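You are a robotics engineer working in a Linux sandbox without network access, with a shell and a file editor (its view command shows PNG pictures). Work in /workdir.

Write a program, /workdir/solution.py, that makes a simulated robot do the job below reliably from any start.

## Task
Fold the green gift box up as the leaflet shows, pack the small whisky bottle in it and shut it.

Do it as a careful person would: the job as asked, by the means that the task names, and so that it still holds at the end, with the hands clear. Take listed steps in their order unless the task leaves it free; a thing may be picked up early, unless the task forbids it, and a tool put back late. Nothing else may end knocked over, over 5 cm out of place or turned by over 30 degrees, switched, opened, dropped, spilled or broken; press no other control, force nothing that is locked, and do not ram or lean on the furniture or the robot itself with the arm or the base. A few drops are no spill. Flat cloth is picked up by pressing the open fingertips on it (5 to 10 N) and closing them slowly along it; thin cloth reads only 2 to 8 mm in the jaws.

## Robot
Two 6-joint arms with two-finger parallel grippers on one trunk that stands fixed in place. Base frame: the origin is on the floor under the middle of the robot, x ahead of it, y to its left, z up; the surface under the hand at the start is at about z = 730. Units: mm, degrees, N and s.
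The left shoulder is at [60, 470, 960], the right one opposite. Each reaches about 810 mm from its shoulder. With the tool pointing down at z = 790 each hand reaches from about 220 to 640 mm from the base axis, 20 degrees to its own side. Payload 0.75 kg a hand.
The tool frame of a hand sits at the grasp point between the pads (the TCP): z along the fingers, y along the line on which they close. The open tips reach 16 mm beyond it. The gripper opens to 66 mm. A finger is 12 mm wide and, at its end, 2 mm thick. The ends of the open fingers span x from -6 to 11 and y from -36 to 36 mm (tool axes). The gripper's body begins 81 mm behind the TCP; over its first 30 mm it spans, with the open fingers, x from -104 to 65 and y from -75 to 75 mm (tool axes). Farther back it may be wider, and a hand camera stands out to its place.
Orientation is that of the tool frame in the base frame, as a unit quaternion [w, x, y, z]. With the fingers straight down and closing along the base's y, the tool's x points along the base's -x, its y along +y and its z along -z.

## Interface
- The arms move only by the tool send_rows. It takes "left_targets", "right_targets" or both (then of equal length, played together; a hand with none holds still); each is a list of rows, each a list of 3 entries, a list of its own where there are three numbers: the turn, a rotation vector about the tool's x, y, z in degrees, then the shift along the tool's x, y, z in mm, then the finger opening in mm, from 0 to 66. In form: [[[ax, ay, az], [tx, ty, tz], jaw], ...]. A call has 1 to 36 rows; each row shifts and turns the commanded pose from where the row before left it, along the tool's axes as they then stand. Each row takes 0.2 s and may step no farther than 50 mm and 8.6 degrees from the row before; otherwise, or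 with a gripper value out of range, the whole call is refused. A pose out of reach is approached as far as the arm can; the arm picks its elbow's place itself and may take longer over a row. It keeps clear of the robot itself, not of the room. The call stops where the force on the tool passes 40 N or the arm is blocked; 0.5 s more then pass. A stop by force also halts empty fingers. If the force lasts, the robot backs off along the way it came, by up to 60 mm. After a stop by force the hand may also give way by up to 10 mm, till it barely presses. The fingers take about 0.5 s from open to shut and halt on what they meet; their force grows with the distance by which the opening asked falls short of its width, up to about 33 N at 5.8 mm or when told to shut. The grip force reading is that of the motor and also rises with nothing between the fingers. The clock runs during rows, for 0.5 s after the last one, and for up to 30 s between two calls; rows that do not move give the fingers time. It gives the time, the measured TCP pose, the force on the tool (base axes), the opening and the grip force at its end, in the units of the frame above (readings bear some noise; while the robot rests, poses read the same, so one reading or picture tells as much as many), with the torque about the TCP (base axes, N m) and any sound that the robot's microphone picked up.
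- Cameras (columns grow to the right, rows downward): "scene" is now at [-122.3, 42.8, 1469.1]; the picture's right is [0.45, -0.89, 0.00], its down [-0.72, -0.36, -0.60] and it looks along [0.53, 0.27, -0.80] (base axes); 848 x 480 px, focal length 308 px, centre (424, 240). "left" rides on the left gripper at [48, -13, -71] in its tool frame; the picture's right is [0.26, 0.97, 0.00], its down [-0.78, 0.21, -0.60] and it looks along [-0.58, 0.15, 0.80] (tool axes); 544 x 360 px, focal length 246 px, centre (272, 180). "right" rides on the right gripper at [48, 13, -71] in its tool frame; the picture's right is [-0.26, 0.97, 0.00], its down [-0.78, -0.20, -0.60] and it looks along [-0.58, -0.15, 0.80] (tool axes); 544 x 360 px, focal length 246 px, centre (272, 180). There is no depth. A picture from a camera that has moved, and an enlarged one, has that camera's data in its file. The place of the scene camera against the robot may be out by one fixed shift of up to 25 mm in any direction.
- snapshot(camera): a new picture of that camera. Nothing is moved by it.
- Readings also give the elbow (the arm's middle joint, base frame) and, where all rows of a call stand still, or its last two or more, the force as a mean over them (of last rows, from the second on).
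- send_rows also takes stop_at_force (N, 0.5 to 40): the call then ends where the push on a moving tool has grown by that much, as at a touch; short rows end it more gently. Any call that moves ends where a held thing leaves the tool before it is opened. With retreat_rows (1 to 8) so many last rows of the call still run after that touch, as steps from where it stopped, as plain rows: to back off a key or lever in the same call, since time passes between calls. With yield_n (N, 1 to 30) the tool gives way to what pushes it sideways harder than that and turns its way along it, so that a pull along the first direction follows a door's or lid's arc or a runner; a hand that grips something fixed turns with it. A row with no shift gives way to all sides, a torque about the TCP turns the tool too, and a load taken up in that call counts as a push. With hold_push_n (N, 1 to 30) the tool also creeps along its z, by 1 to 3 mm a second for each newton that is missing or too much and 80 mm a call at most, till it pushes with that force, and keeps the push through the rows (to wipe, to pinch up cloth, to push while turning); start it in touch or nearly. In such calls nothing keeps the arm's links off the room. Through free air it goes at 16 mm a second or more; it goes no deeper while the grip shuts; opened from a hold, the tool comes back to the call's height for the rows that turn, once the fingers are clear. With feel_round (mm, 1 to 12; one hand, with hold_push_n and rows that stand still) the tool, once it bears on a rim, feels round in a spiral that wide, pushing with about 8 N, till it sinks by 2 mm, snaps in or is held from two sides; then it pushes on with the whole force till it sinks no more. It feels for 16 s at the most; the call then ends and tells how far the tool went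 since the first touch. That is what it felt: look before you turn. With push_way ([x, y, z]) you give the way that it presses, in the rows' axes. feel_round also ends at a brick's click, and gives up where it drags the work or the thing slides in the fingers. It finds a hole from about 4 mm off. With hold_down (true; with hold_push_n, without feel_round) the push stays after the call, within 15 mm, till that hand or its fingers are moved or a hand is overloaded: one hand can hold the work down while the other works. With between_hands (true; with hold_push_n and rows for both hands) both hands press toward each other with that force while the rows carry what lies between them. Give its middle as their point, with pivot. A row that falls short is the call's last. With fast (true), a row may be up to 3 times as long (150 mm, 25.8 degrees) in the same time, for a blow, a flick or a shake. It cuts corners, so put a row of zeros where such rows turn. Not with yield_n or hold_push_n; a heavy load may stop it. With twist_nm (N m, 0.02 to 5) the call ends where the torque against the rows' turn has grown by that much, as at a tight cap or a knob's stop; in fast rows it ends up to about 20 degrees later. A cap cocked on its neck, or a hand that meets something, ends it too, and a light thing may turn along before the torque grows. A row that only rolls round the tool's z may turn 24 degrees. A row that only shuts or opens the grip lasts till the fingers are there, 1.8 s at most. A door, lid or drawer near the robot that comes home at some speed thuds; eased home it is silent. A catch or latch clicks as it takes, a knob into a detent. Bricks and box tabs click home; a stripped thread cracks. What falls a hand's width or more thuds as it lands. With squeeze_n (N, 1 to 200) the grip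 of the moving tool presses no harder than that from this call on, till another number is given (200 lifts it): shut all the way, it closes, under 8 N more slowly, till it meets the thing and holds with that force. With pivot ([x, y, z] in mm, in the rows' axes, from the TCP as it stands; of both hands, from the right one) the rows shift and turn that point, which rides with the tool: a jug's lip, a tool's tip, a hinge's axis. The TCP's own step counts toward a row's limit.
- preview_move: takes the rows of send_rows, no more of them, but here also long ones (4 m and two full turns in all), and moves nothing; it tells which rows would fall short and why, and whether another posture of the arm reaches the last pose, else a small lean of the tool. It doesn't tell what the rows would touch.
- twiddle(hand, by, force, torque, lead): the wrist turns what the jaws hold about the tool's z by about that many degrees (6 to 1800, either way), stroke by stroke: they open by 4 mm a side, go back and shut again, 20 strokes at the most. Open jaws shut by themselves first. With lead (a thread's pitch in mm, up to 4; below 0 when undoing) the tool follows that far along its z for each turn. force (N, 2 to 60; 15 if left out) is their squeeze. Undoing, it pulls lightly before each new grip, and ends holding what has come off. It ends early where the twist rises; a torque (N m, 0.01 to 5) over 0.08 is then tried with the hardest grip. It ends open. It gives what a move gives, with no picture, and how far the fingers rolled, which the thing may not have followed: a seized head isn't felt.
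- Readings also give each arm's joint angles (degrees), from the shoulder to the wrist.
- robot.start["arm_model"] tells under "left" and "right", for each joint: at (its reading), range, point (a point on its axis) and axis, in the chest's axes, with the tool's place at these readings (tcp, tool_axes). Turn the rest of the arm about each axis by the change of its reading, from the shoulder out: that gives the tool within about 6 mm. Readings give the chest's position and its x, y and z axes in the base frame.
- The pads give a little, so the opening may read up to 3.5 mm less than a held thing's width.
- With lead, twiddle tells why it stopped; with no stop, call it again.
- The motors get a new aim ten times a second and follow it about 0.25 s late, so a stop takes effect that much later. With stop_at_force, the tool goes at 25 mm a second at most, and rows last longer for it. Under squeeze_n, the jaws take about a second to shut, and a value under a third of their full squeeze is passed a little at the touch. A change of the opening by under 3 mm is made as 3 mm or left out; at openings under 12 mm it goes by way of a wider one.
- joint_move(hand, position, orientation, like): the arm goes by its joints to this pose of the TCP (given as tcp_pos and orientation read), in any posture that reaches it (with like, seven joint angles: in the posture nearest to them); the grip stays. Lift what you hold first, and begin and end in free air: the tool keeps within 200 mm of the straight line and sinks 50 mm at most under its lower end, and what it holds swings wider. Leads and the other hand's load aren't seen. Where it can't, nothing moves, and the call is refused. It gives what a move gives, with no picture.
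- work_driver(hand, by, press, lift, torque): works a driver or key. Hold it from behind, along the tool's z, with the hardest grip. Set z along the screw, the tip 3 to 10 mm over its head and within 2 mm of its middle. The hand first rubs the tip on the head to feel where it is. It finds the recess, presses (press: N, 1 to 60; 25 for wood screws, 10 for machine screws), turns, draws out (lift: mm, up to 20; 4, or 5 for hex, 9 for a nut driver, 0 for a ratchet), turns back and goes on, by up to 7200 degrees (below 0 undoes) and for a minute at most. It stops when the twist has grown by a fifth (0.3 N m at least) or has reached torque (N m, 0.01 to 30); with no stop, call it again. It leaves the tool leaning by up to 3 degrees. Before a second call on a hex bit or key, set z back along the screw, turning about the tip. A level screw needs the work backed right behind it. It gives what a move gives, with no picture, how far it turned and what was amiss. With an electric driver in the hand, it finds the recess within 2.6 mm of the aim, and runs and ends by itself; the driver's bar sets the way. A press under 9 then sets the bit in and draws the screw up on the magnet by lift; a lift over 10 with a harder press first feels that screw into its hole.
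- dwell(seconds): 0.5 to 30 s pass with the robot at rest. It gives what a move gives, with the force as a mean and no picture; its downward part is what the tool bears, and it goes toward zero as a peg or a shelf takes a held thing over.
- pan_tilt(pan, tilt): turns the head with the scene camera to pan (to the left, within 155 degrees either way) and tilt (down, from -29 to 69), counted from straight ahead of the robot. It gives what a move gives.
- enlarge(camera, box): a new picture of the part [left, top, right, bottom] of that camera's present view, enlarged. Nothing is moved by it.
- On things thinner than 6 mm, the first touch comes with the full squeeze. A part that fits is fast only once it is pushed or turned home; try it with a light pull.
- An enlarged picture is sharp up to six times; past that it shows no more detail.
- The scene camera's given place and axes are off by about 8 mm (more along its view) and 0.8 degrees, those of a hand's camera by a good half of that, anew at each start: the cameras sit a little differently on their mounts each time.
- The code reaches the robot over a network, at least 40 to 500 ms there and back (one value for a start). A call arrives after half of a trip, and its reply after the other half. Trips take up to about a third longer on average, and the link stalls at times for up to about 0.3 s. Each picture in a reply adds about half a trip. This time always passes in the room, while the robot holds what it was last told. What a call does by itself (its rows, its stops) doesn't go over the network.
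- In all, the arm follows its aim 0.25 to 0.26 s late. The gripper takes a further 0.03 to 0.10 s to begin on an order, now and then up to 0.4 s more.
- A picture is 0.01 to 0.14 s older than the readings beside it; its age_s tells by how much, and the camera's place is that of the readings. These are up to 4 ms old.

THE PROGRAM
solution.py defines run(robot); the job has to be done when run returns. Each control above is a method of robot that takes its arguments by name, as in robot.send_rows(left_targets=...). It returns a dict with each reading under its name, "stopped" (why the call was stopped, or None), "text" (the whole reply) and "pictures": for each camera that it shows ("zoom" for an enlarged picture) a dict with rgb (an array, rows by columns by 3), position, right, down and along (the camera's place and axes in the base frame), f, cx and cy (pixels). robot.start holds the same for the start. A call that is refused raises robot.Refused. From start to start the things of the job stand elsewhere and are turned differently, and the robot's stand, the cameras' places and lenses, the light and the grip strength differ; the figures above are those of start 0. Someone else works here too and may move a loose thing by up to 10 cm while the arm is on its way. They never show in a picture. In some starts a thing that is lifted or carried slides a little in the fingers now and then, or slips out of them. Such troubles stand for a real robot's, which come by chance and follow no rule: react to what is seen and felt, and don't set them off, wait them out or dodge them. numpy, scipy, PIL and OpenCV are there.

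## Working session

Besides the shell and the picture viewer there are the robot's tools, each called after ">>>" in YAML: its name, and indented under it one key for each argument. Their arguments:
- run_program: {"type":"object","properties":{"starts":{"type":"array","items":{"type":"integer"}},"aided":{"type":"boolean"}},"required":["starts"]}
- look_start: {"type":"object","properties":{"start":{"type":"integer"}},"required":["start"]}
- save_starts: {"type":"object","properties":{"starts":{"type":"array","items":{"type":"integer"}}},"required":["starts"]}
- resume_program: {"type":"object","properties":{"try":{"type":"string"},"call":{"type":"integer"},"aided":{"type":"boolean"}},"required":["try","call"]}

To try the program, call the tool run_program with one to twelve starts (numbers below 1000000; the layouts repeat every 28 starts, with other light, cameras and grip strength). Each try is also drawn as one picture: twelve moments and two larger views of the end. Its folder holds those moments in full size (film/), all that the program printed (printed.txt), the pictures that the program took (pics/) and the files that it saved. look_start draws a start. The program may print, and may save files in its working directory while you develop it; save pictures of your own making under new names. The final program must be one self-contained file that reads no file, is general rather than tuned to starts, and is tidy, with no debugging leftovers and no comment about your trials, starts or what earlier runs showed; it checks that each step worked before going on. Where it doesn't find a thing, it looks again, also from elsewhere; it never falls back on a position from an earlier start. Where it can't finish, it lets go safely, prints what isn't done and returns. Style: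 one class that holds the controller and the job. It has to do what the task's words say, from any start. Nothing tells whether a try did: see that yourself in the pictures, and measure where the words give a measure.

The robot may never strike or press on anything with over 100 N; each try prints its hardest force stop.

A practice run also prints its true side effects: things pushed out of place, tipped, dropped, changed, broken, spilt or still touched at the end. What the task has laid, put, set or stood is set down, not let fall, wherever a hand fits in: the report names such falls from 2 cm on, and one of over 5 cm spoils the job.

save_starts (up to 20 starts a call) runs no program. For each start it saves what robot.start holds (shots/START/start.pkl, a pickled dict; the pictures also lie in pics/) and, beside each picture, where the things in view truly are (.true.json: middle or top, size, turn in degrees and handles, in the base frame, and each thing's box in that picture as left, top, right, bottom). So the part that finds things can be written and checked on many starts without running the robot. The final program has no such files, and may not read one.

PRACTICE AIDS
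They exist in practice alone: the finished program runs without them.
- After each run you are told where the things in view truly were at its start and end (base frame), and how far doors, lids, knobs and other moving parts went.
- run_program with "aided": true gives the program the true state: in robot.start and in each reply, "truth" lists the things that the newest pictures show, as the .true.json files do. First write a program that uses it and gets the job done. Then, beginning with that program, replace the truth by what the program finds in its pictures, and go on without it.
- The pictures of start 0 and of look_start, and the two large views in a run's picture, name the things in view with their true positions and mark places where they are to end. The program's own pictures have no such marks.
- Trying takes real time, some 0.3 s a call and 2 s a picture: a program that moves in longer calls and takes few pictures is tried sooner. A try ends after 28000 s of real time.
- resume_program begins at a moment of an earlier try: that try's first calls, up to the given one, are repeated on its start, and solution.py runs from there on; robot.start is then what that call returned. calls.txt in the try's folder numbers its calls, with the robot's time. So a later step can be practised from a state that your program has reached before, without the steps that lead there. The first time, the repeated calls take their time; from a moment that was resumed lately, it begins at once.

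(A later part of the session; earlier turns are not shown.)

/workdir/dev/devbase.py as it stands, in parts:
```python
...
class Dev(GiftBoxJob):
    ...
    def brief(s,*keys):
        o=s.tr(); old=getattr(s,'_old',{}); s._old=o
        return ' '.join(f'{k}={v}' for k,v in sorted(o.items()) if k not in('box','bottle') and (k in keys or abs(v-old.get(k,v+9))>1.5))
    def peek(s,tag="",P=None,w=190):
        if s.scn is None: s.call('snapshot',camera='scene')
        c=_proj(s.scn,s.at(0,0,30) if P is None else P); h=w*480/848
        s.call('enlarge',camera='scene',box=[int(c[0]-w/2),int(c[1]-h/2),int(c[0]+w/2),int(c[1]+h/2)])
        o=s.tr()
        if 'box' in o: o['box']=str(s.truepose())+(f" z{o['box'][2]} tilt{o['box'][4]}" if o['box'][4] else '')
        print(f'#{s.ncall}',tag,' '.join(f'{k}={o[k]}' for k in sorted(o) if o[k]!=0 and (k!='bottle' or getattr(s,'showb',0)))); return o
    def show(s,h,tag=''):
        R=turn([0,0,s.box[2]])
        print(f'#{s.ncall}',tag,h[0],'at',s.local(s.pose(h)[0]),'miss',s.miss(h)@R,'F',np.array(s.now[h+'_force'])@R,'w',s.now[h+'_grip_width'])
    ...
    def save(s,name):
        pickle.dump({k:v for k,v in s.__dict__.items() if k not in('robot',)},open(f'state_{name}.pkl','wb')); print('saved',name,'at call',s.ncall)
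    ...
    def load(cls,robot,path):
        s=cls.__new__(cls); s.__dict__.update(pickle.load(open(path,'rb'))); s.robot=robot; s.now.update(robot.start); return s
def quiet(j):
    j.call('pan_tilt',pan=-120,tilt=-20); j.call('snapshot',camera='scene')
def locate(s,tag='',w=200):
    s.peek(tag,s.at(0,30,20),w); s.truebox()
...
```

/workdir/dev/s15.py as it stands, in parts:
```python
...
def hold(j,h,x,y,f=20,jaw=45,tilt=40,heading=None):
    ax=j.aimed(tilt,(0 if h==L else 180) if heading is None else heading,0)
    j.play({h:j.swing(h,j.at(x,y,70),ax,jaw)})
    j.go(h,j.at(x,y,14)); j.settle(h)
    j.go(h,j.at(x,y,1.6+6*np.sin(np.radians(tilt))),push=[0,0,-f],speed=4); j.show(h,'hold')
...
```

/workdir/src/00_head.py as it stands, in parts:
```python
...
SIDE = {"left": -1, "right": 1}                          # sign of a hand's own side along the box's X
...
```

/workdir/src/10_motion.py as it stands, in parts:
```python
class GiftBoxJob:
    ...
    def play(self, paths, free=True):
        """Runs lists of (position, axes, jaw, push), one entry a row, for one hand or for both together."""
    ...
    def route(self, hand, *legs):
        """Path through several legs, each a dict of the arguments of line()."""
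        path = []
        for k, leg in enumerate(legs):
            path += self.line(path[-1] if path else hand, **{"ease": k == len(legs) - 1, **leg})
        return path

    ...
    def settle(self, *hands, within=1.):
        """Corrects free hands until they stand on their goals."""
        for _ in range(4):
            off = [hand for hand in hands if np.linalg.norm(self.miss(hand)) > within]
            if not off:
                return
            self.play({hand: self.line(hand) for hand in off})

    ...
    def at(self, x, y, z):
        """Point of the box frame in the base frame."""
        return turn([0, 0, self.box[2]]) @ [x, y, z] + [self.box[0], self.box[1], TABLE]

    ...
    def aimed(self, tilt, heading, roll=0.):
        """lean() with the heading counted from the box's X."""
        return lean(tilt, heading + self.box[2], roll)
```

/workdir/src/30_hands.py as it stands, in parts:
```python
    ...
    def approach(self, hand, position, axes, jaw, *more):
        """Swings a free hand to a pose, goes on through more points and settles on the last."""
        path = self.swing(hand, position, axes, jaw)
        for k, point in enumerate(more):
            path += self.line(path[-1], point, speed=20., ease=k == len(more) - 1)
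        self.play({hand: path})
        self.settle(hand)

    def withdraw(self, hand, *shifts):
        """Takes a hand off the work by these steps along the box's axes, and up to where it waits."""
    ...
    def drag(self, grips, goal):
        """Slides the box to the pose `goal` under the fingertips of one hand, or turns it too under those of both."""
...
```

```bash
cd /workdir && cat dev/devbase.py dev/s15.py dev/e20.py dev/dry.py build.sh ll
```

```text
import pickle, builtins, time
np.set_printoptions(precision=1,suppress=True,linewidth=200)
_LOG=open('log.txt','w')
def print(*a,**k): builtins.print(*a,**k,file=_LOG,flush=True)
SHORT={'front wall':'F','back wall':'B','lid':'lid','tuck flap':'tuck','left lid wing':'wL','right lid wing':'wR','left front ear':'efL','right front ear':'efR','left back ear':'ebL','right back ear':'ebR','left outer wall':'oL','right outer wall':'oR','left wall top':'tL','right wall top':'tR','left inner wall':'iL','right inner wall':'iR'}
def _proj(p,P):
    d=np.array(P,float)-p['position']; z=d@p['along']
    return np.stack([p['cx']+p['f']*(d@p['right'])/z,p['cy']+p['f']*(d@p['down'])/z],-1)
class Dev(GiftBoxJob):
    scn=None
    def call(s,control,**a):
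        r=super().call(control,**a); s.ncall=getattr(s,'ncall',0)+1
        if 'scene' in r.get('pictures',{}): s.scn=r['pictures']['scene']
        for l in r.get('text','').split('\n'):
            if any(w in l for w in('sound','click','thud','short','heard','crack','slid','clear')): print('  !!',l[:200])
        return r
    def tr(s):
        o={}
        for t in s.now.get('truth',[]):
            if 'now' in t and 'gift' in t['name']: o[SHORT[t['name'][15:]]]=round(t['now'],1 if abs(t['now'])<10 else None)
            elif t['name']=='green gift box': o['box']=(*t['centre'],t['yaw'],t['tilt'])
            elif 'whisky' in t['name']: o['bottle']=(*t['centre'],t['yaw'],t['tilt'])
        return o
    def brief(s,*keys):
        o=s.tr(); old=getattr(s,'_old',{}); s._old=o
        return ' '.join(f'{k}={v}' for k,v in sorted(o.items()) if k not in('box','bottle') and (k in keys or abs(v-old.get(k,v+9))>1.5))
    def peek(s,tag="",P=None,w=190):
        if s.scn is None: s.call('snapshot',camera='scene')
        c=_proj(s.scn,s.at(0,0,30) if P is None else P); h=w*480/848
        s.call('enlarge',camera='scene',box=[int(c[0]-w/2),int(c[1]-h/2),int(c[0]+w/2),int(c[1]+h/2)])
        o=s.tr()
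        if 'box' in o: o['box']=str(s.truepose())+(f" z{o['box'][2]} tilt{o['box'][4]}" if o['box'][4] else '')
        print(f'#{s.ncall}',tag,' '.join(f'{k}={o[k]}' for k in sorted(o) if o[k]!=0 and (k!='bottle' or getattr(s,'showb',0)))); return o
    def show(s,h,tag=''):
        R=turn([0,0,s.box[2]])
        print(f'#{s.ncall}',tag,h[0],'at',s.local(s.pose(h)[0]),'miss',s.miss(h)@R,'F',np.array(s.now[h+'_force'])@R,'w',s.now[h+'_grip_width'])
    def angles(s):
        return {t['name'][15:].replace(' wall top',' top').replace(' wall','').replace(' lid wing',' wing').replace(' flap',''):t['now'] for t in s.now.get('truth',[]) if 'now' in t and 'gift' in t['name']}
    def truepose(s):
        a=s.angles(); pl=fold(a); A=[];B=[]
        for t in s.now['truth']:
            if 'now' in t and 'gift' in t['name']:
                n=t['name'][15:].replace(' wall top',' top').replace(' wall','').replace(' lid wing',' wing').replace(' flap','')
                p=PANELS[n][0]; ok=True
                while p!='floor': ok&=p in a; p=PANELS[p][0]
                if ok: A.append((pl[n][0]@[*PANELS[n][1],.8]+pl[n][1])[:2]); B.append(t['pivot'][:2])
        A=np.array(A)@[1,1j];B=np.array(B)@[1,1j]
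        y=np.angle(((B-B.mean())*(A-A.mean()).conj()).sum()); c=B.mean()-np.exp(1j*y)*A.mean()
        return np.array([c.real,c.imag,np.degrees(y)])
    def truebox(s):
        s.box=s.truepose()+s.shift
    def save(s,name):
        pickle.dump({k:v for k,v in s.__dict__.items() if k not in('robot',)},open(f'state_{name}.pkl','wb')); print('saved',name,'at call',s.ncall)
    @classmethod
    def load(cls,robot,path):
        s=cls.__new__(cls); s.__dict__.update(pickle.load(open(path,'rb'))); s.robot=robot; s.now.update(robot.start); return s
def quiet(j):
    j.call('pan_tilt',pan=-120,tilt=-20); j.call('snapshot',camera='scene')
def locate(s,tag='',w=200):
    s.peek(tag,s.at(0,30,20),w); s.truebox()
Dev.locate=locate
def setup15(robot):
    j=Dev(robot)
    j.arm['left'].offset=np.array([-1.12,-.19,.2,1.31,1.36,.2]); j.arm['right'].offset=np.array([.27,.11,-.1,1.03,-1.63,2.46])
    for h in HANDS: j.arm[h].goal=j.pose(h)
    j.box=np.array([384,-45.9,-82.73])
    j.call('pan_tilt',pan=-5,tilt=55)
    j.peek('start',w=200); j.shift=j.box-j.truepose()
    return j
L,R='left','right'
def hold(j,h,x,y,f=20,jaw=45,tilt=40,heading=None):
    ax=j.aimed(tilt,(0 if h==L else 180) if heading is None else heading,0)
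    j.play({h:j.swing(h,j.at(x,y,70),ax,jaw)})
    j.go(h,j.at(x,y,14)); j.settle(h)
    j.go(h,j.at(x,y,1.6+6*np.sin(np.radians(tilt))),push=[0,0,-f],speed=4); j.show(h,'hold')
def pad(j,tilt,heading,roll,jaw):
    ax=j.aimed(tilt,heading,roll); yy=ax[:,1]*-np.sign(ax[2,1])
    return ax,yy*jaw/2
def run(robot):
    j=Dev.load(robot,'/workdir/runs/029_start15/state_backB.pkl'); at=j.at
    j.fold_ear(R,-1,10); j.locate('front')
    j.fold_ear(R,1,10); j.withdraw(R,(10,0,20)); j.withdraw(L,(0,0,40)); j.locate('back'); j.save('earsR')
    j.hold(R,147,0,j.aimed(45,180),force=14); j.locate('held')
    j.fold_ear(L,-1,8); j.locate('front')
    j.fold_ear(L,1,12); j.withdraw(L,(-10,0,20)); j.withdraw(R,(0,0,40)); j.locate('back'); j.save('ears')
    quiet(j)
# dry run of solution.py on a kinematic mock; reports clearances.  usage: dry.py [start | runs/xxx/state_y.pkl]
import sys,os,pickle,json,glob,numpy as np,builtins
from scipy.spatial.transform import Rotation as Rot
arg=sys.argv[1] if len(sys.argv)>1 else '15'
os.makedirs('/tmp/dry',exist_ok=True); src=open('/workdir/solution.py').read()
arg=os.path.abspath(arg) if not arg.isdigit() else arg
os.chdir('/tmp/dry'); G={'__name__':'sol'}; exec(compile(src,'solution.py','exec'),G)
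sys.path.insert(0,'/workdir/dev'); from hand import *
class Mock:
    class Refused(Exception): pass
    def __init__(s):
        if arg.isdigit():
            s.start=pickle.load(open(f'/workdir/shots/{arg}/start.pkl','rb')); s.start['truth']=json.load(open(glob.glob(f'/workdir/shots/{arg}/pics/*scene.true.json')[0]))['things']; s.off={}
        else:
            st=pickle.load(open(arg,'rb')); s.start=dict(st['now']); s.start['pictures']={'scene':st['scn']}
        s.r=dict(s.start); s.n=0; s.t=0; s.pic=s.start['pictures']['scene']
        s.k=G['GiftBoxJob'].__new__(G['GiftBoxJob']); G['GiftBoxJob'].__init__(s.k,s)
        if not arg.isdigit():
            for h in s.k.arm: s.k.arm[h].sent=st['arm'][h].sent
        s.cmd={h:[a.sent[0]-16*a.sent[1][:,2],a.sent[1]] for h,a in s.k.arm.items()}; s.q={h:a.q for h,a in s.k.arm.items()}; s.jaw={h:s.r[h+'_grip_width'] for h in s.q}
    def rep(s,**k):
        s.n+=1; return {**s.r,'stopped':None,'text':'','pictures':{},**k}
    def send_rows(s,**a):
        n=max(len(v) for k,v in a.items() if k.endswith('targets')); assert n<=36; w={}
        for i in range(n):
            B={}
            for h in s.q:
                p,R=s.cmd[h]
                if h+'_targets' in a:
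                    r=a[h+'_targets'][i]; assert np.linalg.norm(r[0])<=8.6 and np.linalg.norm(r[1])<=50 and 0<=r[2]<=66
                    p=p+R@r[1]; R=R@Rot.from_rotvec(np.radians(r[0])).as_matrix(); s.cmd[h]=[p,R]; s.jaw[h]=r[2]
                    s.q[h],m=s.k.solve(h,p+16*R[:,2],R,s.q[h]); w['reach '+h]=min(w.get('reach '+h,9),5-m if m>1 else 9)
                    x=Rot.from_matrix(R).as_quat(); q=s.q[h]
                    s.r.update({h+'_tcp_pos':p.tolist(),h+'_orientation':[x[3],*x[:3]],h+'_grip_width':r[2],h+'_joint angles':[*q[:2],0,*q[2:]]})
                tip=p+16*R[:,2]; tip[2]=max(tip[2],730)
                B[h]=(tip,R,s.jaw[h],s.k.chain(h,s.q[h])[2])
            for k,v in clearances(B).items(): w[k]=min(w.get(k,999),v)
        s.t+=n*.2+.6
        bad={k:round(float(v)) for k,v in w.items() if v<8}
        if bad: builtins.print('call',s.n+1,bad)
        return s.rep()
    def snapshot(s,camera): return s.rep(pictures={camera:s.pic})
    def enlarge(s,camera,box): return s.rep(pictures={'zoom':s.pic})
    def pan_tilt(s,**k): return s.rep()
    def dwell(s,**k): return s.rep()
G['Dev'].truebox=lambda s:None
_pk=G['Dev'].peek
G['Dev'].peek=lambda s,*a,**k:{**_pk(s,*a,**k),'F':90}
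_row=G['GiftBoxJob'].row
def row(s,h,position,axes,jaw,push):
    a=s.arm[h]; a.bias=a.bias*0; a.band=a.band*0; return _row(s,h,position,axes,jaw,push*0+1e-9*push)
G['GiftBoxJob'].row=row
m=Mock(); G['run'](m); print('dry ok: calls',m.n,'time',round(m.t))
#!/bin/bash
# ./build.sh dev/exp.py  -> solution.py with dev helpers;  ./build.sh final -> clean program
cd /workdir
if [ "$1" = final ]; then cat src/*.py > solution.py; else cat $(ls src/*.py | grep -v 99_) dev/devbase.py "$@" > solution.py; fi
python3 -m py_compile solution.py
#!/bin/bash
cat $(ls -d /workdir/runs/* | tail -1)/log.txt | tr -s ' ' | cut -c1-${1:-200}
```

```bash
cd /workdir && ls runs/029_start15 runs/029_start15/film; cat dev/hand.py; ls pics | head -30; ./ll 250 | tail -30
```

```text
runs/029_start15:
calls.txt
film
film.png
log.txt
pics
printed.txt
solution.py
state_backB.pkl

runs/029_start15/film:
00_173s.png
01_183s.png
02_183s.png
03_193s.png
04_193s.png
05_204s.png
06_204s.png
07_216s.png
08_216s.png
09_226s.png
10_226s.png
11_226s.png
import numpy as np
from scipy.spatial import cKDTree
def _box(x0,x1,y0,y1,z0,z1,st=9):
    g=[np.linspace(a,b,int(np.ceil((b-a)/st))+1) for a,b in((x0,x1),(y0,y1),(z0,z1))]; P=np.stack(np.meshgrid(*g),-1).reshape(-1,3)
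    return P[((P==[x0,y0,z0])|(P==[x1,y1,z1])).any(1)]
BODY={h:np.r_[_box(-32,32,-75,75,-125,-97),_box(-35,30,-35,35,-216,-125),_box(32,65,s*13-15,s*13+15,-125,-85),_box(-104,-35,-22,22,-158,-112)] for h,s in(('left',-1),('right',1))}
def fingers(jaw,d0=0):
    P=[]
    for d in np.arange(d0,98,5.):
        w=min(6+d*.345,30); t=min(1.8+d*.345,26)
        for x in np.linspace(-w,w,int(w/4)+2):
            for y in(0,t): P+=[(x,jaw/2+y,-d),(x,-jaw/2-y,-d)]
    return np.array(P)
def cloud(h,tip,R,jaw,d0=0): return np.r_[fingers(jaw,d0),BODY[h]]@R.T+tip
def clearances(B):
    o={};C={}
    for h,(tip,R,jaw,pts) in B.items():
        C[h]=cloud(h,tip,R,jaw); b=BODY[h]@R.T+tip
        o['table '+h]=b[:,2].min()-730
        c=C[h]; o['plate '+h]=np.hypot(np.maximum(c[:,0]-187,0),np.maximum(np.maximum(c[:,2]-835,0),0)).min()
        o['tees '+h]=np.hypot(np.maximum(c[:,1]+TEE,0),np.maximum(c[:,2]-785,0)).min()
    o['hands']=cKDTree(C['left']).query(C['right'],distance_upper_bound=60)[0].min()
    return o
TEE=270
[-0.1 -0.1 0.2 0.4 -0.2 -0.1] [0.2 0.6 0.2 0.2 0.2 0.3] [-0.2 0. -0. -0.6 -0. -0.2] [0.3 0.5 0.3 0.1 0.1 0.3]
#90 l at [-148.5 0.3 7.5] miss [-1.5 0.3 1.7] F [-7.6 -6.9 23.3] w 59.5
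#91 l at [-148.3 0.5 7.4] miss [-1.3 0.5 1.6] F [-7.2 -6.5 26. ] w 59.8
#92 held B=40 F=91 box=[386. -19.5 -84.6] ebL=0.2 efL=-36 efR=-36 lid=0.7 wL=0.2
#99 bend B=43 box=[385.5 -17.4 -84. ] z744.0 tilt7 ebL=0.3 ebR=1.1 efL=-36 iL=1.7 lid=0.7 oL=3.4 oR=0.2 tL=2.0 wL=0.2 wR=7.8
#99 r at [70.4 85.8 36.2] miss [1.4 1.2 0.8] F [ 0.6 -1.3 -3.3] w 0.0
#101 bend B=68 box=[385.5 -17.2 -84.1] z741.0 tilt6 ebL=-1.2 ebR=4.7 efL=-36 iL=0.9 lid=0.7 oL=3.8 oR=0.2 tL=1.4 wL=0.2 wR=7.5
#101 r at [70.1 69.1 44.2] miss [5.7 4.7 2.9] F [ 4.7 -6.4 1.6] w 0.0
#103 bend B=85 box=[385.4 -18. -84.4] z738.0 tilt4 ebL=-1.9 ebR=3.6 efL=-36 iL=0.3 lid=-0.6 oL=2.1 oR=0.2 tL=1.5 wL=0.2 wR=6.8
#103 r at [70.9 58.1 40.6] miss [14.3 10.8 1. ] F [ 0.6 10.5 -3. ] w 0.0
#105 bend B=119 F=91 box=[385. -19.6 -84.9] ebL=-1.3 ebR=1.1 efL=-36 iL=0.4 lid=0.4 oR=0.1 tL=-0.4 wL=0.2 wR=7.4
#105 r at [48.2 33.6 32.8] miss [ 1.9 -1.1 -0.6] F [-4.4 9.3 -2.8] w 0.0
#107 bend B=140 F=91 box=[385. -19.7 -85. ] ebL=-2.5 ebR=-2.2 efL=-36 iL=0.4 lid=0.4 tL=-0.4 wL=0.2 wR=7.4
#107 r at [46.7 24.5 25.3] miss [7.1 0.3 0.2] F [-0.2 8.7 0.7] w 0.0
#109 bend B=146 F=91 box=[385. -19.7 -84.9] ebL=-8.0 ebR=-8.0 efL=-36 iL=0.3 lid=0.4 tL=-0.4 wL=0.2 wR=7.4
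#109 r at [44.4 24.4 21.7] miss [9.4 5.9 5. ] F [-0.7 7.1 4.5] w 0.0
#115 max B=155 F=91 box=[383.4 -20.3 -85.5] ebL=-34 ebR=-34 efL=-36 iL=0.3 lid=0.4 tL=-0.3 wL=0.2 wR=7.4
#115 r at [44.8 19.3 17. ] miss [9.8 0.8 0.3] F [-0.9 7.8 12.1] w 0.0
#119 back B B=91 F=91 box=[383.5 -20.2 -85.6] ebL=-15 efL=-36 efR=-36 iL=0.4 lid=0.4 tL=-0.3 wL=0.2 wR=7.1
saved backB at call 119
```

View /workdir/start0/pics/000_scene.png

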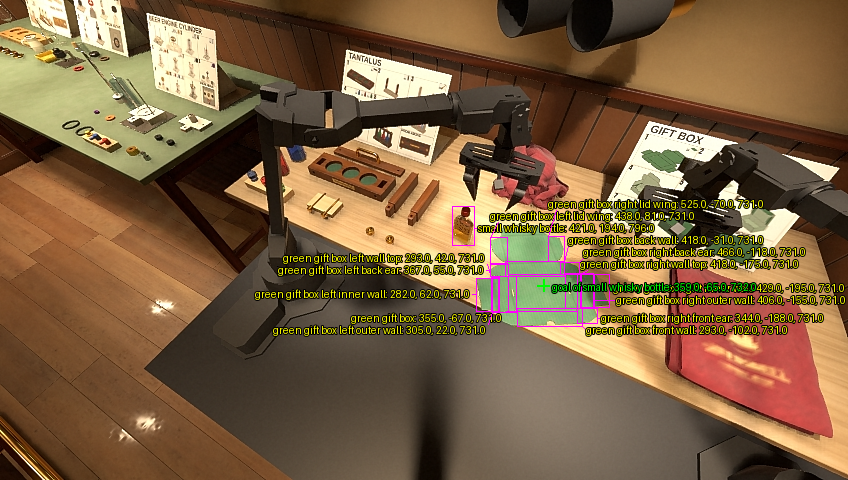

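```bash
cd /workdir && ls runs/029_start15/pics | tail -8; rm -f /tmp/m.png; python3 dev/mont.py 2 1400 $(ls runs/029_start15/pics/*zoom.png | tail -4); cat dev/mont.py
```

```text
141_zoom.json
141_zoom.png
147_zoom.json
147_zoom.png
152_zoom.json
152_zoom.png
154_scene.json
154_scene.png
import sys
from PIL import Image, ImageDraw
def mont(files,out='/tmp/m.png',cols=2,w=848):
    ims=[Image.open(f).convert('RGB') for f in files]
    h=max(int(im.height*w/im.width) for im in ims)
    rows=(len(ims)+cols-1)//cols
    W=Image.new('RGB',(w*cols,h*rows))
    for i,im in enumerate(ims):
        im=im.resize((w,int(im.height*w/im.width)),Image.LANCZOS); ImageDraw.Draw(im).text((4,4),files[i].split('/')[-1],fill=(255,255,0))
        W.paste(im,((i%cols)*w,(i//cols)*h))
    W.save(out)
if __name__=='__main__':
    mont(sys.argv[3:],cols=int(sys.argv[1]),w=int(sys.argv[2]))
```

View /tmp/m.png

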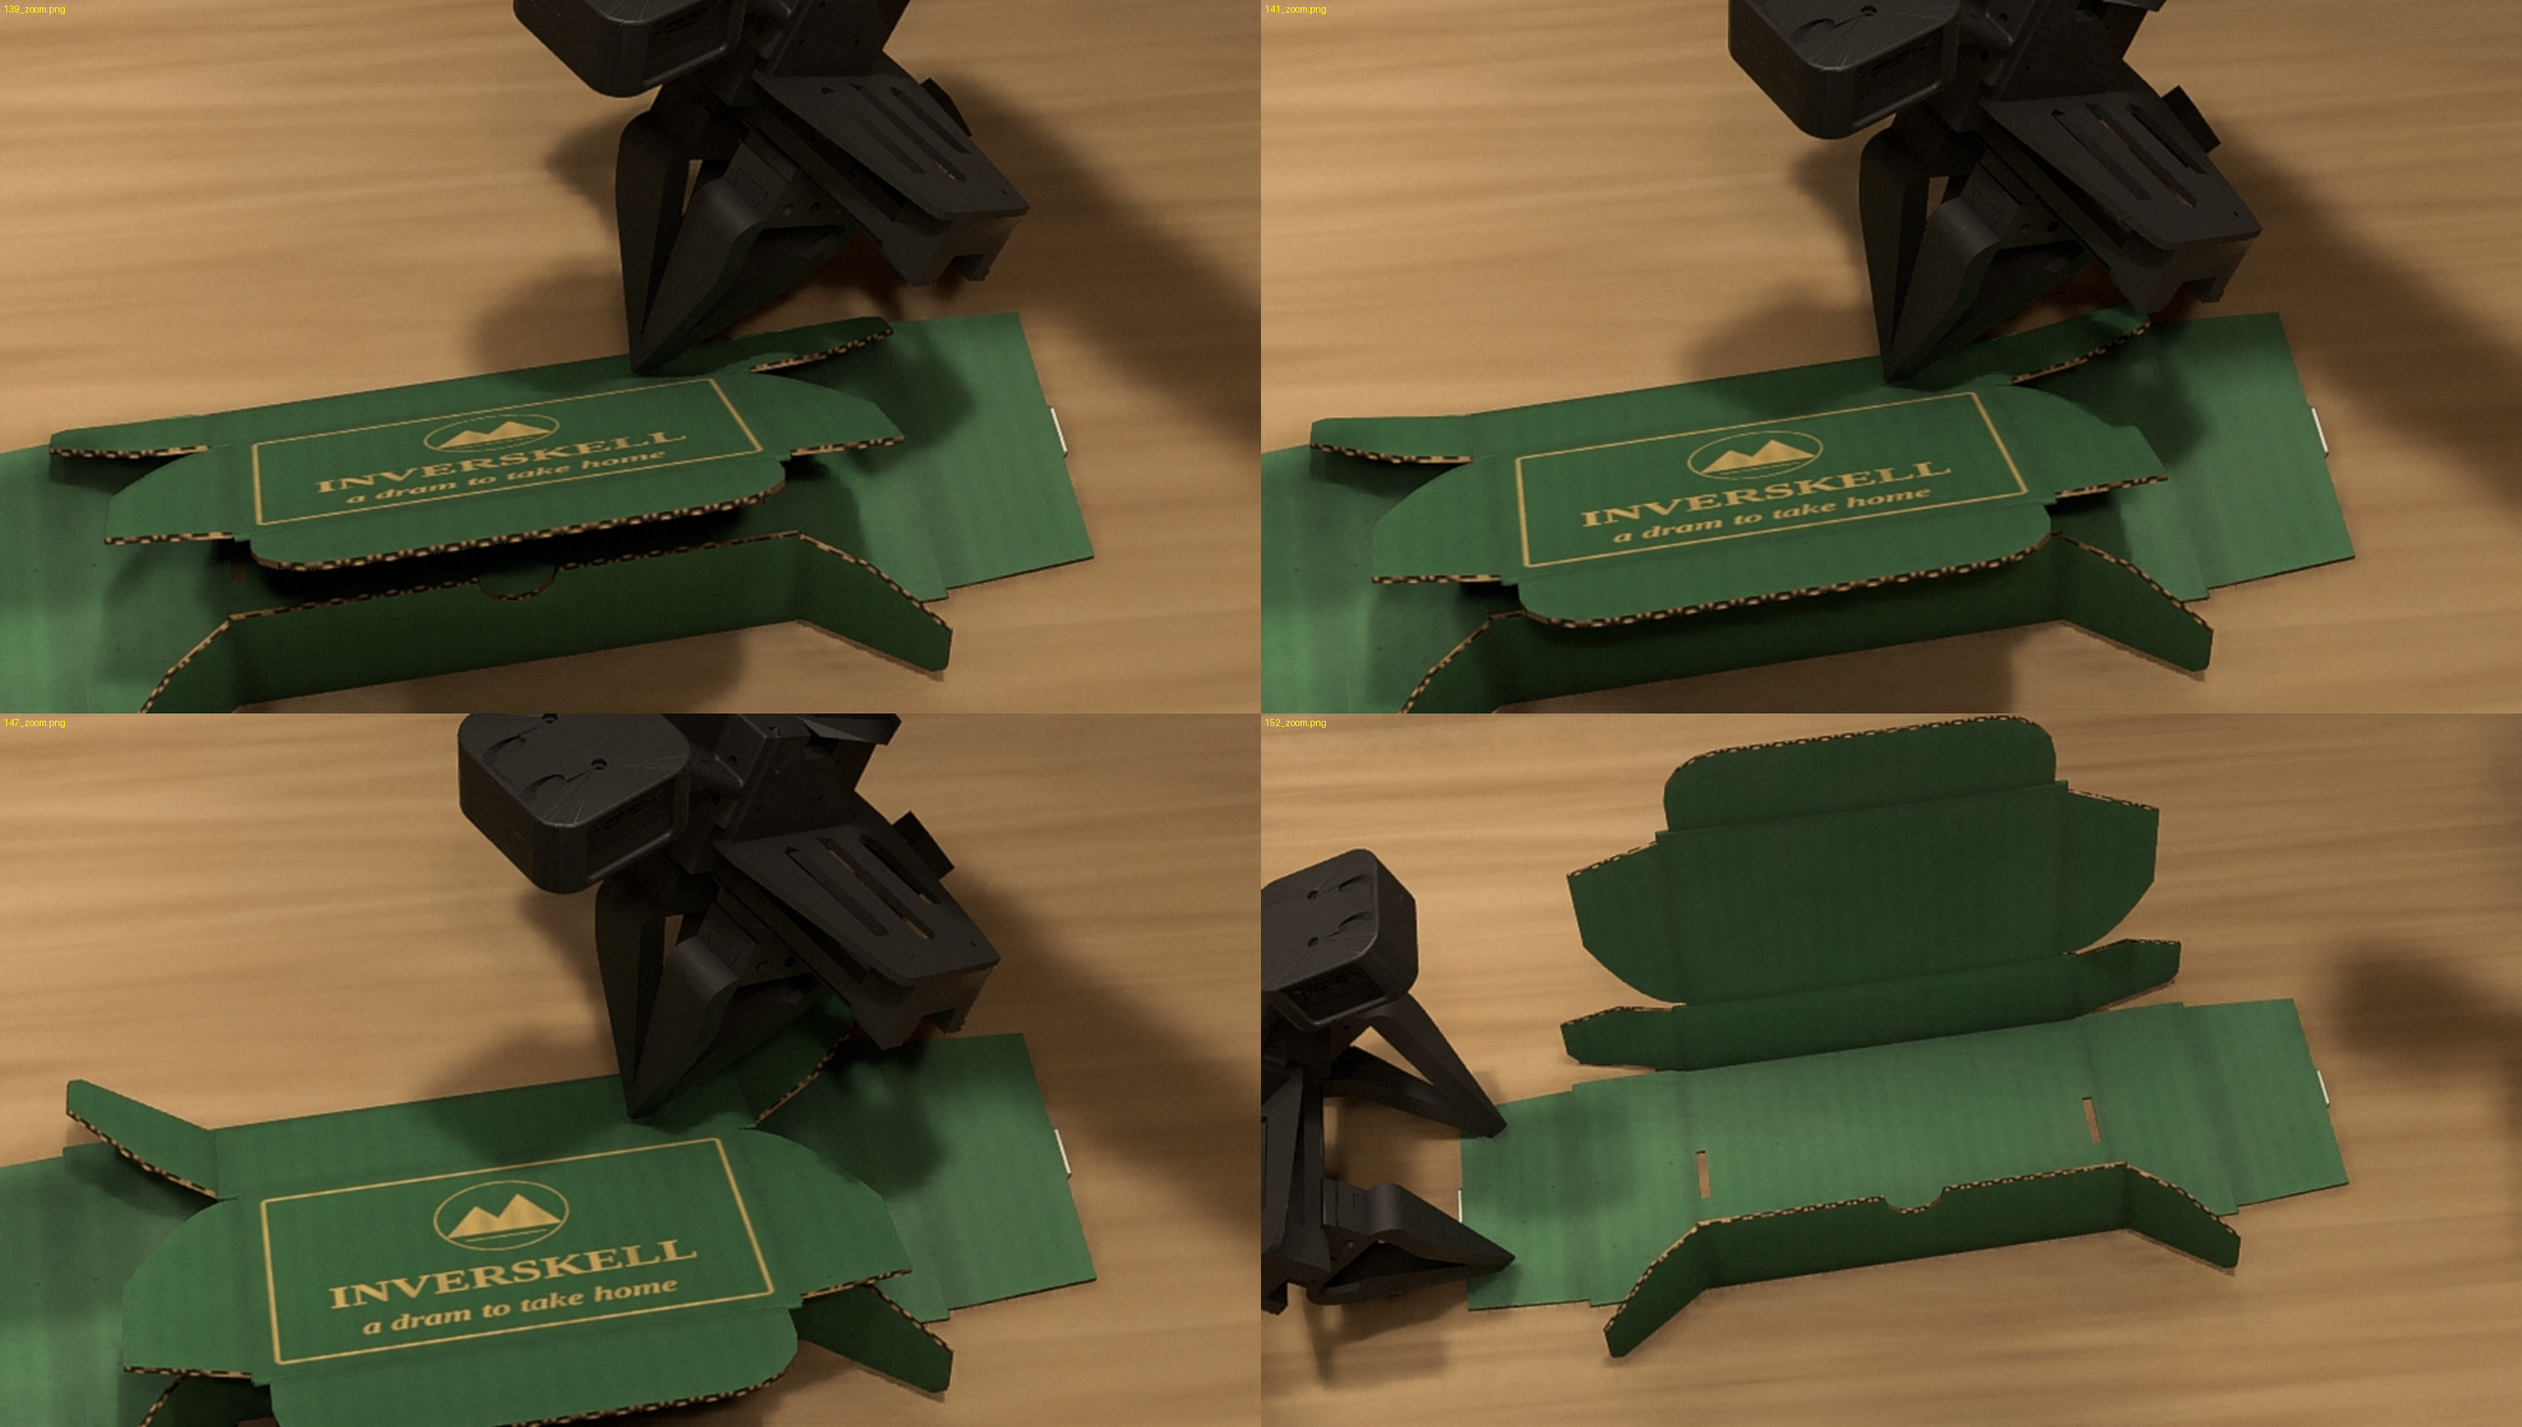

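```bash
cd /workdir && cat > src/50_sides.py <<'EOF'

    # ---------------------------------------------------------------- ears and side walls

    def fold_ear(self, hand, end, gap):
        """Sweeps an ear of the front (-1) or back (1) wall inward and pinches it toward that wall till `gap` is left."""
        side = SIDE[hand]
        axes = self.aimed(54, 90 + 90 * side)

        def place(out, inward, z=17., jaw=None):
            jaw = jaw or max(inward + 9, 14.)
            return dict(position=self.at(side * (78.4 + out), end * (51 - inward + jaw / 2), z), jaw=jaw)

        first = -42 if end < 0 else -30
        self.approach(hand, place(80, first, 110)["position"], axes, 14., place(30, first, 45)["position"], place(30, first)["position"])
        sweep = [(30, 5), (29, 12), (27, 19), (22, 25), (17, 29), (0, 33), (-20, 32)]
        for point in sweep:
            self.play({hand: self.route(hand, dict(place(*point), speed=7.))}, free=False); self.show(hand,self.brief())
        self.settle(hand)
        shut = self.at(side * 58.4, end * (51.8 - gap / 2), 17)
        self.play({hand: [(self.arm[hand].goal[0] * (1 - f) + shut * f, axes, 41 + f * (gap - 41), np.zeros(3))
                          for f in np.r_[.25, .5, .75, 1, 1, 1]]}, free=False)
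        self.peek('pinched', self.at(side*60,0,20),130); self.show(hand)
        self.play({hand: self.route(hand, dict(place(-20, 32), speed=4.),
                                    dict(place(22, 32, 22), speed=8.), dict(place(50, 32, 70)))}, free=False)
EOF
sed -i 's/j.aimed(45,180),force=14/j.aimed(28,180),force=14/' dev/e20.py && ./build.sh dev/s15.py dev/e20.py && python3 dev/dry.py runs/029_start15/state_backB.pkl
```

```text
call 1 {'tees right': 0}
call 2 {'tees right': 0}
call 3 {'tees right': 1}
call 4 {'tees right': 3}
call 11 {'tees right': 4}
call 14 {'tees right': 7}
call 23 {'tees right': 6}
call 30 {'tees right': 6}
call 31 {'tees right': 2}
call 33 {'plate left': 0, 'tees right': 2}
call 34 {'plate left': 4, 'tees right': 2}
call 35 {'tees right': 2}
call 36 {'tees right': 2}
call 37 {'tees right': 2}
call 38 {'tees right': 2}
call 39 {'tees right': 2}
call 40 {'tees right': 2}
call 41 {'tees right': 2}
call 43 {'tees right': 2}
call 45 {'tees right': 2}
call 46 {'tees right': 2}
call 47 {'tees right': 2}
call 48 {'tees right': 2}
call 49 {'tees right': 2}
call 50 {'tees right': 2}
call 51 {'tees right': 2}
call 52 {'tees right': 2}
call 53 {'tees right': 2}
call 55 {'tees right': 2}
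call 56 {'tees right': 2}
call 57 {'tees right': 2}
call 58 {'tees right': 5}
dry ok: calls 62 time 99
```

```bash
cd /workdir && cat > dev/e20.py <<'EOF'
def run(robot):
    j=Dev.load(robot,'/workdir/runs/029_start15/state_backB.pkl'); at=j.at
    j.withdraw(L,(0,0,40))
    j.drag({L:(-145,0),R:(145,0)},np.array([400,5,-90.])); j.locate('dragged')
    j.hold(L,-147,0,j.aimed(28,0),force=14); j.locate('held'); j.save('heldL')
    j.fold_ear(R,-1,10); j.locate('front')
    j.fold_ear(R,1,10); j.withdraw(R,(10,0,20)); j.withdraw(L,(0,0,40)); j.locate('back'); j.save('earsR')
    j.hold(R,147,0,j.aimed(28,180),force=14); j.locate('held')
    j.fold_ear(L,-1,8); j.locate('front')
    j.fold_ear(L,1,12); j.withdraw(L,(-10,0,20)); j.withdraw(R,(0,0,40)); j.locate('back'); j.save('ears')
    quiet(j)
EOF
./build.sh dev/s15.py dev/e20.py && python3 dev/dry.py runs/029_start15/state_backB.pkl
```

```text
dry ok: calls 77 time 131
```

>>> resume_program:
  try: "029_start15"
  call: 119
  aided: true

```text
start 15: the program crashed; ended at 384 s after 89 calls; force stops 0; side effects: gift box right inner is still touched; picture: runs/030_start15/film.png
truly, at the start (base frame, mm): green gift box middle [382.0, -50.0, 731.0], turned -83.0 degrees; small whisky bottle middle [469.0, 257.0, 796.0], turned 32.0 degrees; green gift box inside top [386.0, -50.0, 732.0], turned -83.0 degrees; green gift box front wall middle [311.0, -58.0, 731.0], turned to 0.0 degrees (shut 90.0, open 0.0); green gift box right front ear middle [324.0, -158.0, 731.0], turned to -0.0 degrees (shut 90.0, open 0.0); green gift box right outer wall middle [394.0, -152.0, 731.0], turned to -0.0 degrees (shut 90.0, open 0.0); green gift box right wall top middle [397.0, -175.0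, 731.0], turned to 0.0 degrees (shut 90.0, open 0.0); green gift box left inner wall middle [366.0, 97.0, 731.0], turned to 0.0 degrees (shut 90.0, open 0.0); green gift box right inner wall middle [399.0, -197.0, 731.0], turned to 0.0 degrees (shut 90.0, open 0.0); green gift box back wall middle [454.0, -42.0, 731.0], turned to -0.0 degrees (shut 90.0, open 0.0); green gift box left wall top middle [368.0, 74.0, 731.0], turned to 0.0 degrees (shut 90.0, open 0.0); green gift box left front ear middle [301.0, 41.0, 731.0], turned to -0.0 degrees (shut 90.0, open 0.0); green gift box right back ear middle [464.0, -142.0, 731.0], turned to 0.0 degrees (shut 90.0, open 0.0); green gift box left outer wall middle [371.0, 51.0, 731.0], turned to -0.0 degrees (shut 90.0, open 0.0); end post middle [496.0, 405.0, 753.0], turned 90.0 degrees; green gift box left back ear middle [441.0, 57.0, 731.0], turned to 0.0 degrees (shut 90.0, open 0.0)
truly, at the end (base frame, mm): green gift box middle [453.0, -17.0, 731.0], turned -102.0 degrees; small whisky bottle middle [469.0, 257.0, 796.0], turned 32.0 degrees; green gift box inside top [457.0, -18.0, 732.0], turned -102.0 degrees; green gift box right inner wall middle [422.0, -162.0, 731.0], turned to 0.2 degrees (shut 90.0, open 0.0); green gift box right wall top middle [427.0, -140.0, 731.0], turned to -0.2 degrees (shut 90.0, open 0.0); green gift box right outer wall middle [432.0, -117.0, 731.0], turned to -0.0 degrees (shut 90.0, open 0.0); green gift box right front ear middle [406.0, -89.0, 752.0], turned to 86.6 degrees (shut 90.0, open 0.0); green gift box right back ear middle [468.0, -101.0, 753.0], turned to 88.5 degrees (shut 90.0, open 0.0); green gift box left front ear middle [412.0, 91.0, 749.0], turned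 to -28.0 degrees (shut 90.0, open 0.0); green gift box right lid wing middle [493.0, -115.0, 825.0], turned to 7.1 degrees (shut 90.0, open 0.0); green gift box left wall top middle [479.0, 105.0, 731.0], turned to -0.0 degrees (shut 90.0, open 0.0); green gift box left inner wall middle [484.0, 127.0, 731.0], turned to 0.0 degrees (shut 90.0, open 0.0); green gift box left outer wall middle [474.0, 82.0, 731.0], turned to 0.0 degrees (shut 90.0, open 0.0); green gift box front wall middle [401.0, -6.0, 752.0], turned to 84.5 degrees (shut 90.0, open 0.0); green gift box back wall middle [505.0, -29.0, 752.0], turned to 84.3 degrees (shut 90.0, open 0.0); green gift box lid middle [512.0, -30.0, 822.0], turned to -0.6 degrees (shut 90.0, open 0.0)
truly, parts that move: green gift box front wall turns from 90 (shut) to 0 (open) degrees: 0 at the start, 0 to 91.2 on the way, 84.5 at the end; green gift box right front ear turns from 90 (shut) to 0 (open) degrees: -0 at the start, -36.5 to 160.6 on the way, 86.6 at the end; green gift box right outer wall turns from 90 (shut) to 0 (open) degrees: -0 at the start, -0.1 to 0.2 on the way, -0 at the end; green gift box right wall top turns from 90 (shut) to 0 (open) degrees: 0 at the start, -0.2 to 0 on the way, -0.2 at the end; green gift box left inner wall turns from 90 (shut) to 0 (open) degrees: 0 at the start, 0 to 1.7 on the way, 0 at the end; green gift box right inner wall turns from 90 (shut) to 0 (open) degrees: 0 at the start, 0 to 0.2 on the way, 0.2 at the end; green gift box back wall turns from 90 (shut) to 0 (open) degrees: -0 at the start, -0 to 155.3 on the way, 84.3 at the end; green gift box left wall top turns from 90 (shut) to 0 (open) degrees: 0 at the start, -0.4 to 2 on the way, -0 at the end
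Traceback (most recent call last):
  File "solution.py", line 580, in run
    j.fold_ear(L,1,12); j.withdraw(L,(-10,0,20)); j.withdraw(R,(0,0,40)); j.locate('back'); j.save('ears')
    ~~~~~~~~~~^^^^^^^^
  File "solution.py", line 480, in fold_ear
    self.approach(hand, place(80, first, 110)["position"], axes, 14., place(30, first, 45)["position"], place(30, first)["position"])
    ~~~~~~~~~~~~~^^^^^^^^^^^^^^^^^^^^^^^^^^^^^^^^^^^^^^^^^^^^^^^^^^^^^^^^^^^^^^^^^^^^^^^^^^^^^^^^^^^^^^^^^^^^^^^^^^^^^^^^^^^^^^^^^^^^
  File "solution.py", line 324, in approach
    self.play({hand: path})
    ~~~~~~~~~^^^^^^^^^^^^^^
  File "solution.py", line 218, in play
    rows[hand] += self.row(hand, *path[k])
                  ~~~~~~~~^^^^^^^^^^^^^^^^
  File "solution.py", line 192, in row
    raise Failed(f"the {hand} hand cannot reach {np.round(position)}")
<run_path>.Failed: the left hand cannot reach [562.  76. 761.]
```

```bash
cd /workdir && ls runs | tail -3 && ./ll 250 | tail -70
```

```text
028_start15
029_start15
030_start15
#137 dragged box=[404.5 -5.8 -88.4] ebL=-15 ebR=-15 efL=-36 efR=-36 iL=0.1 iR=0.1 tL=-0.1 wL=0.2 wR=7.1
#144 held B=89 F=91 box=[403.9 -6. -88.6] ebL=-15 efL=-36 efR=-36 iL=0.1 iR=0.1 lid=0.4 tL=-0.1 wL=0.2 wR=7.1
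saved heldL at call 144
#148 F=86 ebL=-15 ebR=-15 efL=-36 efR=16 iL=0.5 iR=0.1 oL=-0.8 oR=0.2 tL=0.2 tR=-0.0 wL=0.2 wR=7.1 r at [108.5 -54.3 16.2] miss [ 0.1 -1.3 -0.8] F [ 2.2 -4.6 3.4] w 15.0
#149 efR=24 r at [107.7 -50.8 16.3] miss [ 0.3 -1.3 -0.7] F [ 2.3 -4.9 3.9] w 20.8
#150 efR=34 r at [106.4 -46.8 15.9] miss [ 1. -0.8 -1.1] F [ 1.8 -5.3 3.3] w 27.8
#151 efR=46 r at [102.7 -43.7 16.3] miss [ 2.3 -0.7 -0.7] F [ 2.3 -4. 4.2] w 33.9
#152 efR=58 r at [ 97.7 -40.8 15.7] miss [ 2.3 0.2 -1.3] F [ 3.2 -4.9 2.9] w 37.8
#153 efR=90 r at [ 80.3 -37.1 17.4] miss [1.9 1.9 0.4] F [ 3.4 -3.5 3.4] w 41.9
#154 F=87 efR=120 r at [ 61.6 -37.1 16.8] miss [ 3.2 2.4 -0.2] F [ 3.6 -3.5 2.6] w 41.9
#160 pinched F=83 box=[407.3 -5.1 -87.9] ebL=-15 ebR=-15 efL=-36 efR=161 iL=0.1 iR=0.1 oL=-0.1 oR=0.2 tL=-0.1 wL=0.2 wR=7.1
#160 r at [ 59.1 -46.2 14.6] miss [ 0.7 0.6 -2.4] F [-3.1 4.7 -4.6] w 9.9
#162 front F=83 box=[407.3 -5.1 -87.9] ebL=-15 ebR=-15 efL=-36 efR=87 iL=0.1 iR=0.1 oR=0.2 tL=-0.1 wL=0.2 wR=7.1
#168 B=89 ebR=20 efR=87 r at [107.9 52.5 15.8] miss [-0.5 -0.5 -1.2] F [-3.6 7. -3.7] w 13.8
#169 B=93 ebR=27 r at [108.3 48.7 16.1] miss [ 0.9 -0.8 -0.9] F [-1.5 6.6 -5. ] w 20.5
#170 ebR=37 r at [106.7 46.6 15.8] miss [ 1.3 0.6 -1.2] F [-1.8 5.8 -5.4] w 27.5
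#171 ebR=50 r at [101.7 43.4 16.1] miss [ 1.3 0.4 -0.9] F [-1.3 4.8 -3.8] w 33.6
#172 ebR=62 r at [97.2 40.6 15.1] miss [ 1.8 -0.4 -1.9] F [ 0.6 2.7 -4. ] w 38.4
#173 ebR=94 lid=0.4 r at [78.2 37.9 18.5] miss [-0.2 -1.1 1.5] F [ 2.9 -4.8 3.4] w 42.6
#174 B=86 ebR=123 r at [57.9 37.6 18.5] miss [-0.5 -1.9 1.5] F [ 3.9 -4.4 2.4] w 42.6
#180 pinched B=84 box=[407. -5.1 -88. ] ebL=-15 ebR=161 efL=-36 efR=87 iL=0.2 iR=0.1 lid=-0.6 tL=-0.2 wR=7.1
#180 r at [59.6 48.5 16. ] miss [ 1.2 1.7 -1. ] F [ 1.6 -4.1 1.8] w 10.6
#187 back box=[411. -6.5 -87. ] ebL=-15 ebR=89 efL=-36 efR=87 iR=0.1 wL=0.2 wR=7.1
saved earsR at call 187
#193 held B=84 F=83 box=[411.1 -6.4 -87. ] ebR=89 efR=87 iR=0.1 lid=-0.6 tR=-0.1 wL=0.2 wR=7.1
#198 B=84 F=84 ebR=88 efL=-47 l at [-107.8 -54.4 17.5] miss [ 0.6 -1.4 0.5] F [-4.1 -4.7 5.1] w 13.4
#199 efL=-49 l at [-107.1 -50.2 17.3] miss [ 0.3 -0.7 0.3] F [-3.8 -4.4 3.5] w 21.1
#200 efL=-52 l at [-105.7 -46.5 17.6] miss [-0.3 -0.5 0.6] F [-3.9 -4.7 5.6] w 27.8
#201 efL=-37 l at [-99.6 -43.2 18. ] miss [ 0.8 -0.2 1. ] F [-3.3 -3.1 2.4] w 33.9
#202 l at [-94.1 -41.3 18.8] miss [ 1.3 -0.3 1.8] F [-4. -3.2 3.4] w 37.8
#203 efL=-30 l at [-78.4 -39.4 17.9] miss [ 0. -0.4 0.9] F [-4.1 -4. 3.4] w 41.9
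#204 efL=-21 l at [-58.6 -39.1 17.4] miss [-0.2 0.4 0.4] F [-3.3 -3.8 2.8] w 41.9
#206 pinched B=84 F=84 box=[ 453.2 -17.5 -102. ] ebL=-15 ebR=88 efL=-28 efR=87 iR=0.2 tR=-0.2 wR=7.1
#206 l at [-58. -48.4 14.8] miss [ 0.4 -0.6 -2.2] F [ 3.4 3.8 -3.6] w 8.0
#208 front B=84 F=84 box=[ 453.2 -17.5 -102. ] ebR=88 efL=-28 efR=87 iR=0.2 lid=-0.6 tR=-0.2 wR=7.1
```

```bash
cd /workdir && python3 - <<'EOF'
s=open('src/50_sides.py').read()
a=s.index("        first = -42"); b=s.index("        self.settle(hand)")
s=s[:a]+'''        sweep = [(22, -42), (26, -32), (33, -18), (36, -5), (33, 8), (28, 19), (17, 29), (0, 33), (-20, 32)]
        out, inward = sweep[0]
        self.approach(hand, place(80, inward, 110)["position"], axes, 14., place(out, inward, 50)["position"],
                      place(out, inward)["position"])
        for point in sweep[1:]:
            self.play({hand: self.route(hand, dict(place(*point), speed=7.))}, free=False); self.show(hand,self.brief())
'''+s[b:]
open('src/50_sides.py','w').write(s)
EOF
cat > dev/e21.py <<'EOF'
def run(robot):
    j=Dev.load(robot,'/workdir/runs/030_start15/state_earsR.pkl'); at=j.at
    j.hold(R,147,0,j.aimed(28,180),jaw=66,force=16); j.locate('held')
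    j.fold_ear(L,-1,10); j.locate('front')
    j.fold_ear(L,1,10); j.withdraw(L,(-10,0,20)); j.withdraw(R,(0,0,40)); j.locate('back'); j.save('ears')
    quiet(j)
EOF
./build.sh dev/s15.py dev/e21.py && python3 dev/dry.py runs/030_start15/state_earsR.pkl
```

```text
dry ok: calls 35 time 54
```

>>> resume_program:
  try: "030_start15"
  call: 187
  aided: true

```text
start 15: the program ran to its end; ended at 436 s after 54 calls; force stops 0; side effects: none; picture: runs/031_start15/film.png
truly, at the start (base frame, mm): green gift box middle [382.0, -50.0, 731.0], turned -83.0 degrees; small whisky bottle middle [469.0, 257.0, 796.0], turned 32.0 degrees; green gift box inside top [386.0, -50.0, 732.0], turned -83.0 degrees; green gift box front wall middle [311.0, -58.0, 731.0], turned to 0.0 degrees (shut 90.0, open 0.0); green gift box right front ear middle [324.0, -158.0, 731.0], turned to -0.0 degrees (shut 90.0, open 0.0); green gift box right outer wall middle [394.0, -152.0, 731.0], turned to -0.0 degrees (shut 90.0, open 0.0); green gift box right wall top middle [397.0, -175.0, 731.0], turned to 0.0 degrees (shut 90.0, open 0.0); green gift box left inner wall middle [366.0, 97.0, 731.0], turned to 0.0 degrees (shut 90.0, open 0.0); green gift box right inner wall middle [399.0, -197.0, 731.0], turned to 0.0 degrees (shut 90.0, open 0.0); green gift box back wall middle [454.0, -42.0, 731.0], turned to -0.0 degrees (shut 90.0, open 0.0); green gift box left wall top middle [368.0, 74.0, 731.0], turned to 0.0 degrees (shut 90.0, open 0.0); green gift box left front ear middle [301.0, 41.0, 731.0], turned to -0.0 degrees (shut 90.0, open 0.0); green gift box right back ear middle [464.0, -142.0, 731.0], turned to 0.0 degrees (shut 90.0,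 open 0.0); green gift box left outer wall middle [371.0, 51.0, 731.0], turned to -0.0 degrees (shut 90.0, open 0.0); end post middle [496.0, 405.0, 753.0], turned 90.0 degrees; green gift box left back ear middle [441.0, 57.0, 731.0], turned to 0.0 degrees (shut 90.0, open 0.0)
truly, at the end (base frame, mm): green gift box middle [416.0, -5.0, 731.0], turned -88.0 degrees; small whisky bottle middle [499.0, 257.0, 744.0], turned 28.0 degrees; green gift box inside top [420.0, -5.0, 732.0], turned -88.0 degrees; green gift box left lid wing middle [469.0, 85.0, 825.0], turned to 0.2 degrees (shut 90.0, open 0.0); green gift box right lid wing middle [473.0, -90.0, 826.0], turned to 7.1 degrees (shut 90.0, open 0.0); green gift box left inner wall middle [411.0, 143.0, 731.0], turned to 0.0 degrees (shut 90.0, open 0.0); green gift box right inner wall middle [421.0, -153.0, 731.0], turned to 0.1 degrees (shut 90.0, open 0.0); green gift box left wall top middle [412.0, 120.0, 731.0], turned to -0.0 degrees (shut 90.0, open 0.0); green gift box right wall top middle [421.0, -130.0, 731.0], turned to -0.1 degrees (shut 90.0, open 0.0); green gift box right front ear middle [388.0, -85.0, 752.0], turned to 86.6 degrees (shut 90.0, open 0.0); green gift box left front ear middle [383.0, 74.0, 752.0], turned to 86.8 degrees (shut 90.0, open 0.0); green gift box right outer wall middle [420.0, -107.0, 731.0], turned to -0.0 degrees (shut 90.0, open 0.0); green gift box left outer wall middle [412.0, 97.0, 731.0], turned to 0.0 degrees (shut 90.0, open 0.0); end post middle [496.0, 405.0, 753.0], turned 90.0 degrees; green gift box left back ear middle [444.0, 76.0, 751.0], turned to 86.9 degrees (shut 90.0, open 0.0); green gift box right back ear middle [449.0, -83.0, 751.0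], turned to 88.5 degrees (shut 90.0, open 0.0)
truly, parts that move: green gift box front wall turns from 90 (shut) to 0 (open) degrees: 0 at the start, 0 to 91.1 on the way, 86.8 at the end; green gift box right front ear turns from 90 (shut) to 0 (open) degrees: -0 at the start, -36.5 to 160.6 on the way, 86.6 at the end; green gift box right outer wall turns from 90 (shut) to 0 (open) degrees: -0 at the start, -0.6 to 0.2 on the way, -0 at the end; green gift box right wall top turns from 90 (shut) to 0 (open) degrees: 0 at the start, -0.4 to 0 on the way, -0.1 at the end; green gift box left inner wall turns from 90 (shut) to 0 (open) degrees: 0 at the start, 0 to 0.5 on the way, 0 at the end; green gift box right inner wall turns from 90 (shut) to 0 (open) degrees: 0 at the start, 0 to 0.5 on the way, 0.1 at the end; green gift box back wall turns from 90 (shut) to 0 (open) degrees: -0 at the start, -0 to 92.8 on the way, 87.2 at the end; green gift box left wall top turns from 90 (shut) to 0 (open) degrees: 0 at the start, -0.3 to 0.2 on the way, -0 at the end
```

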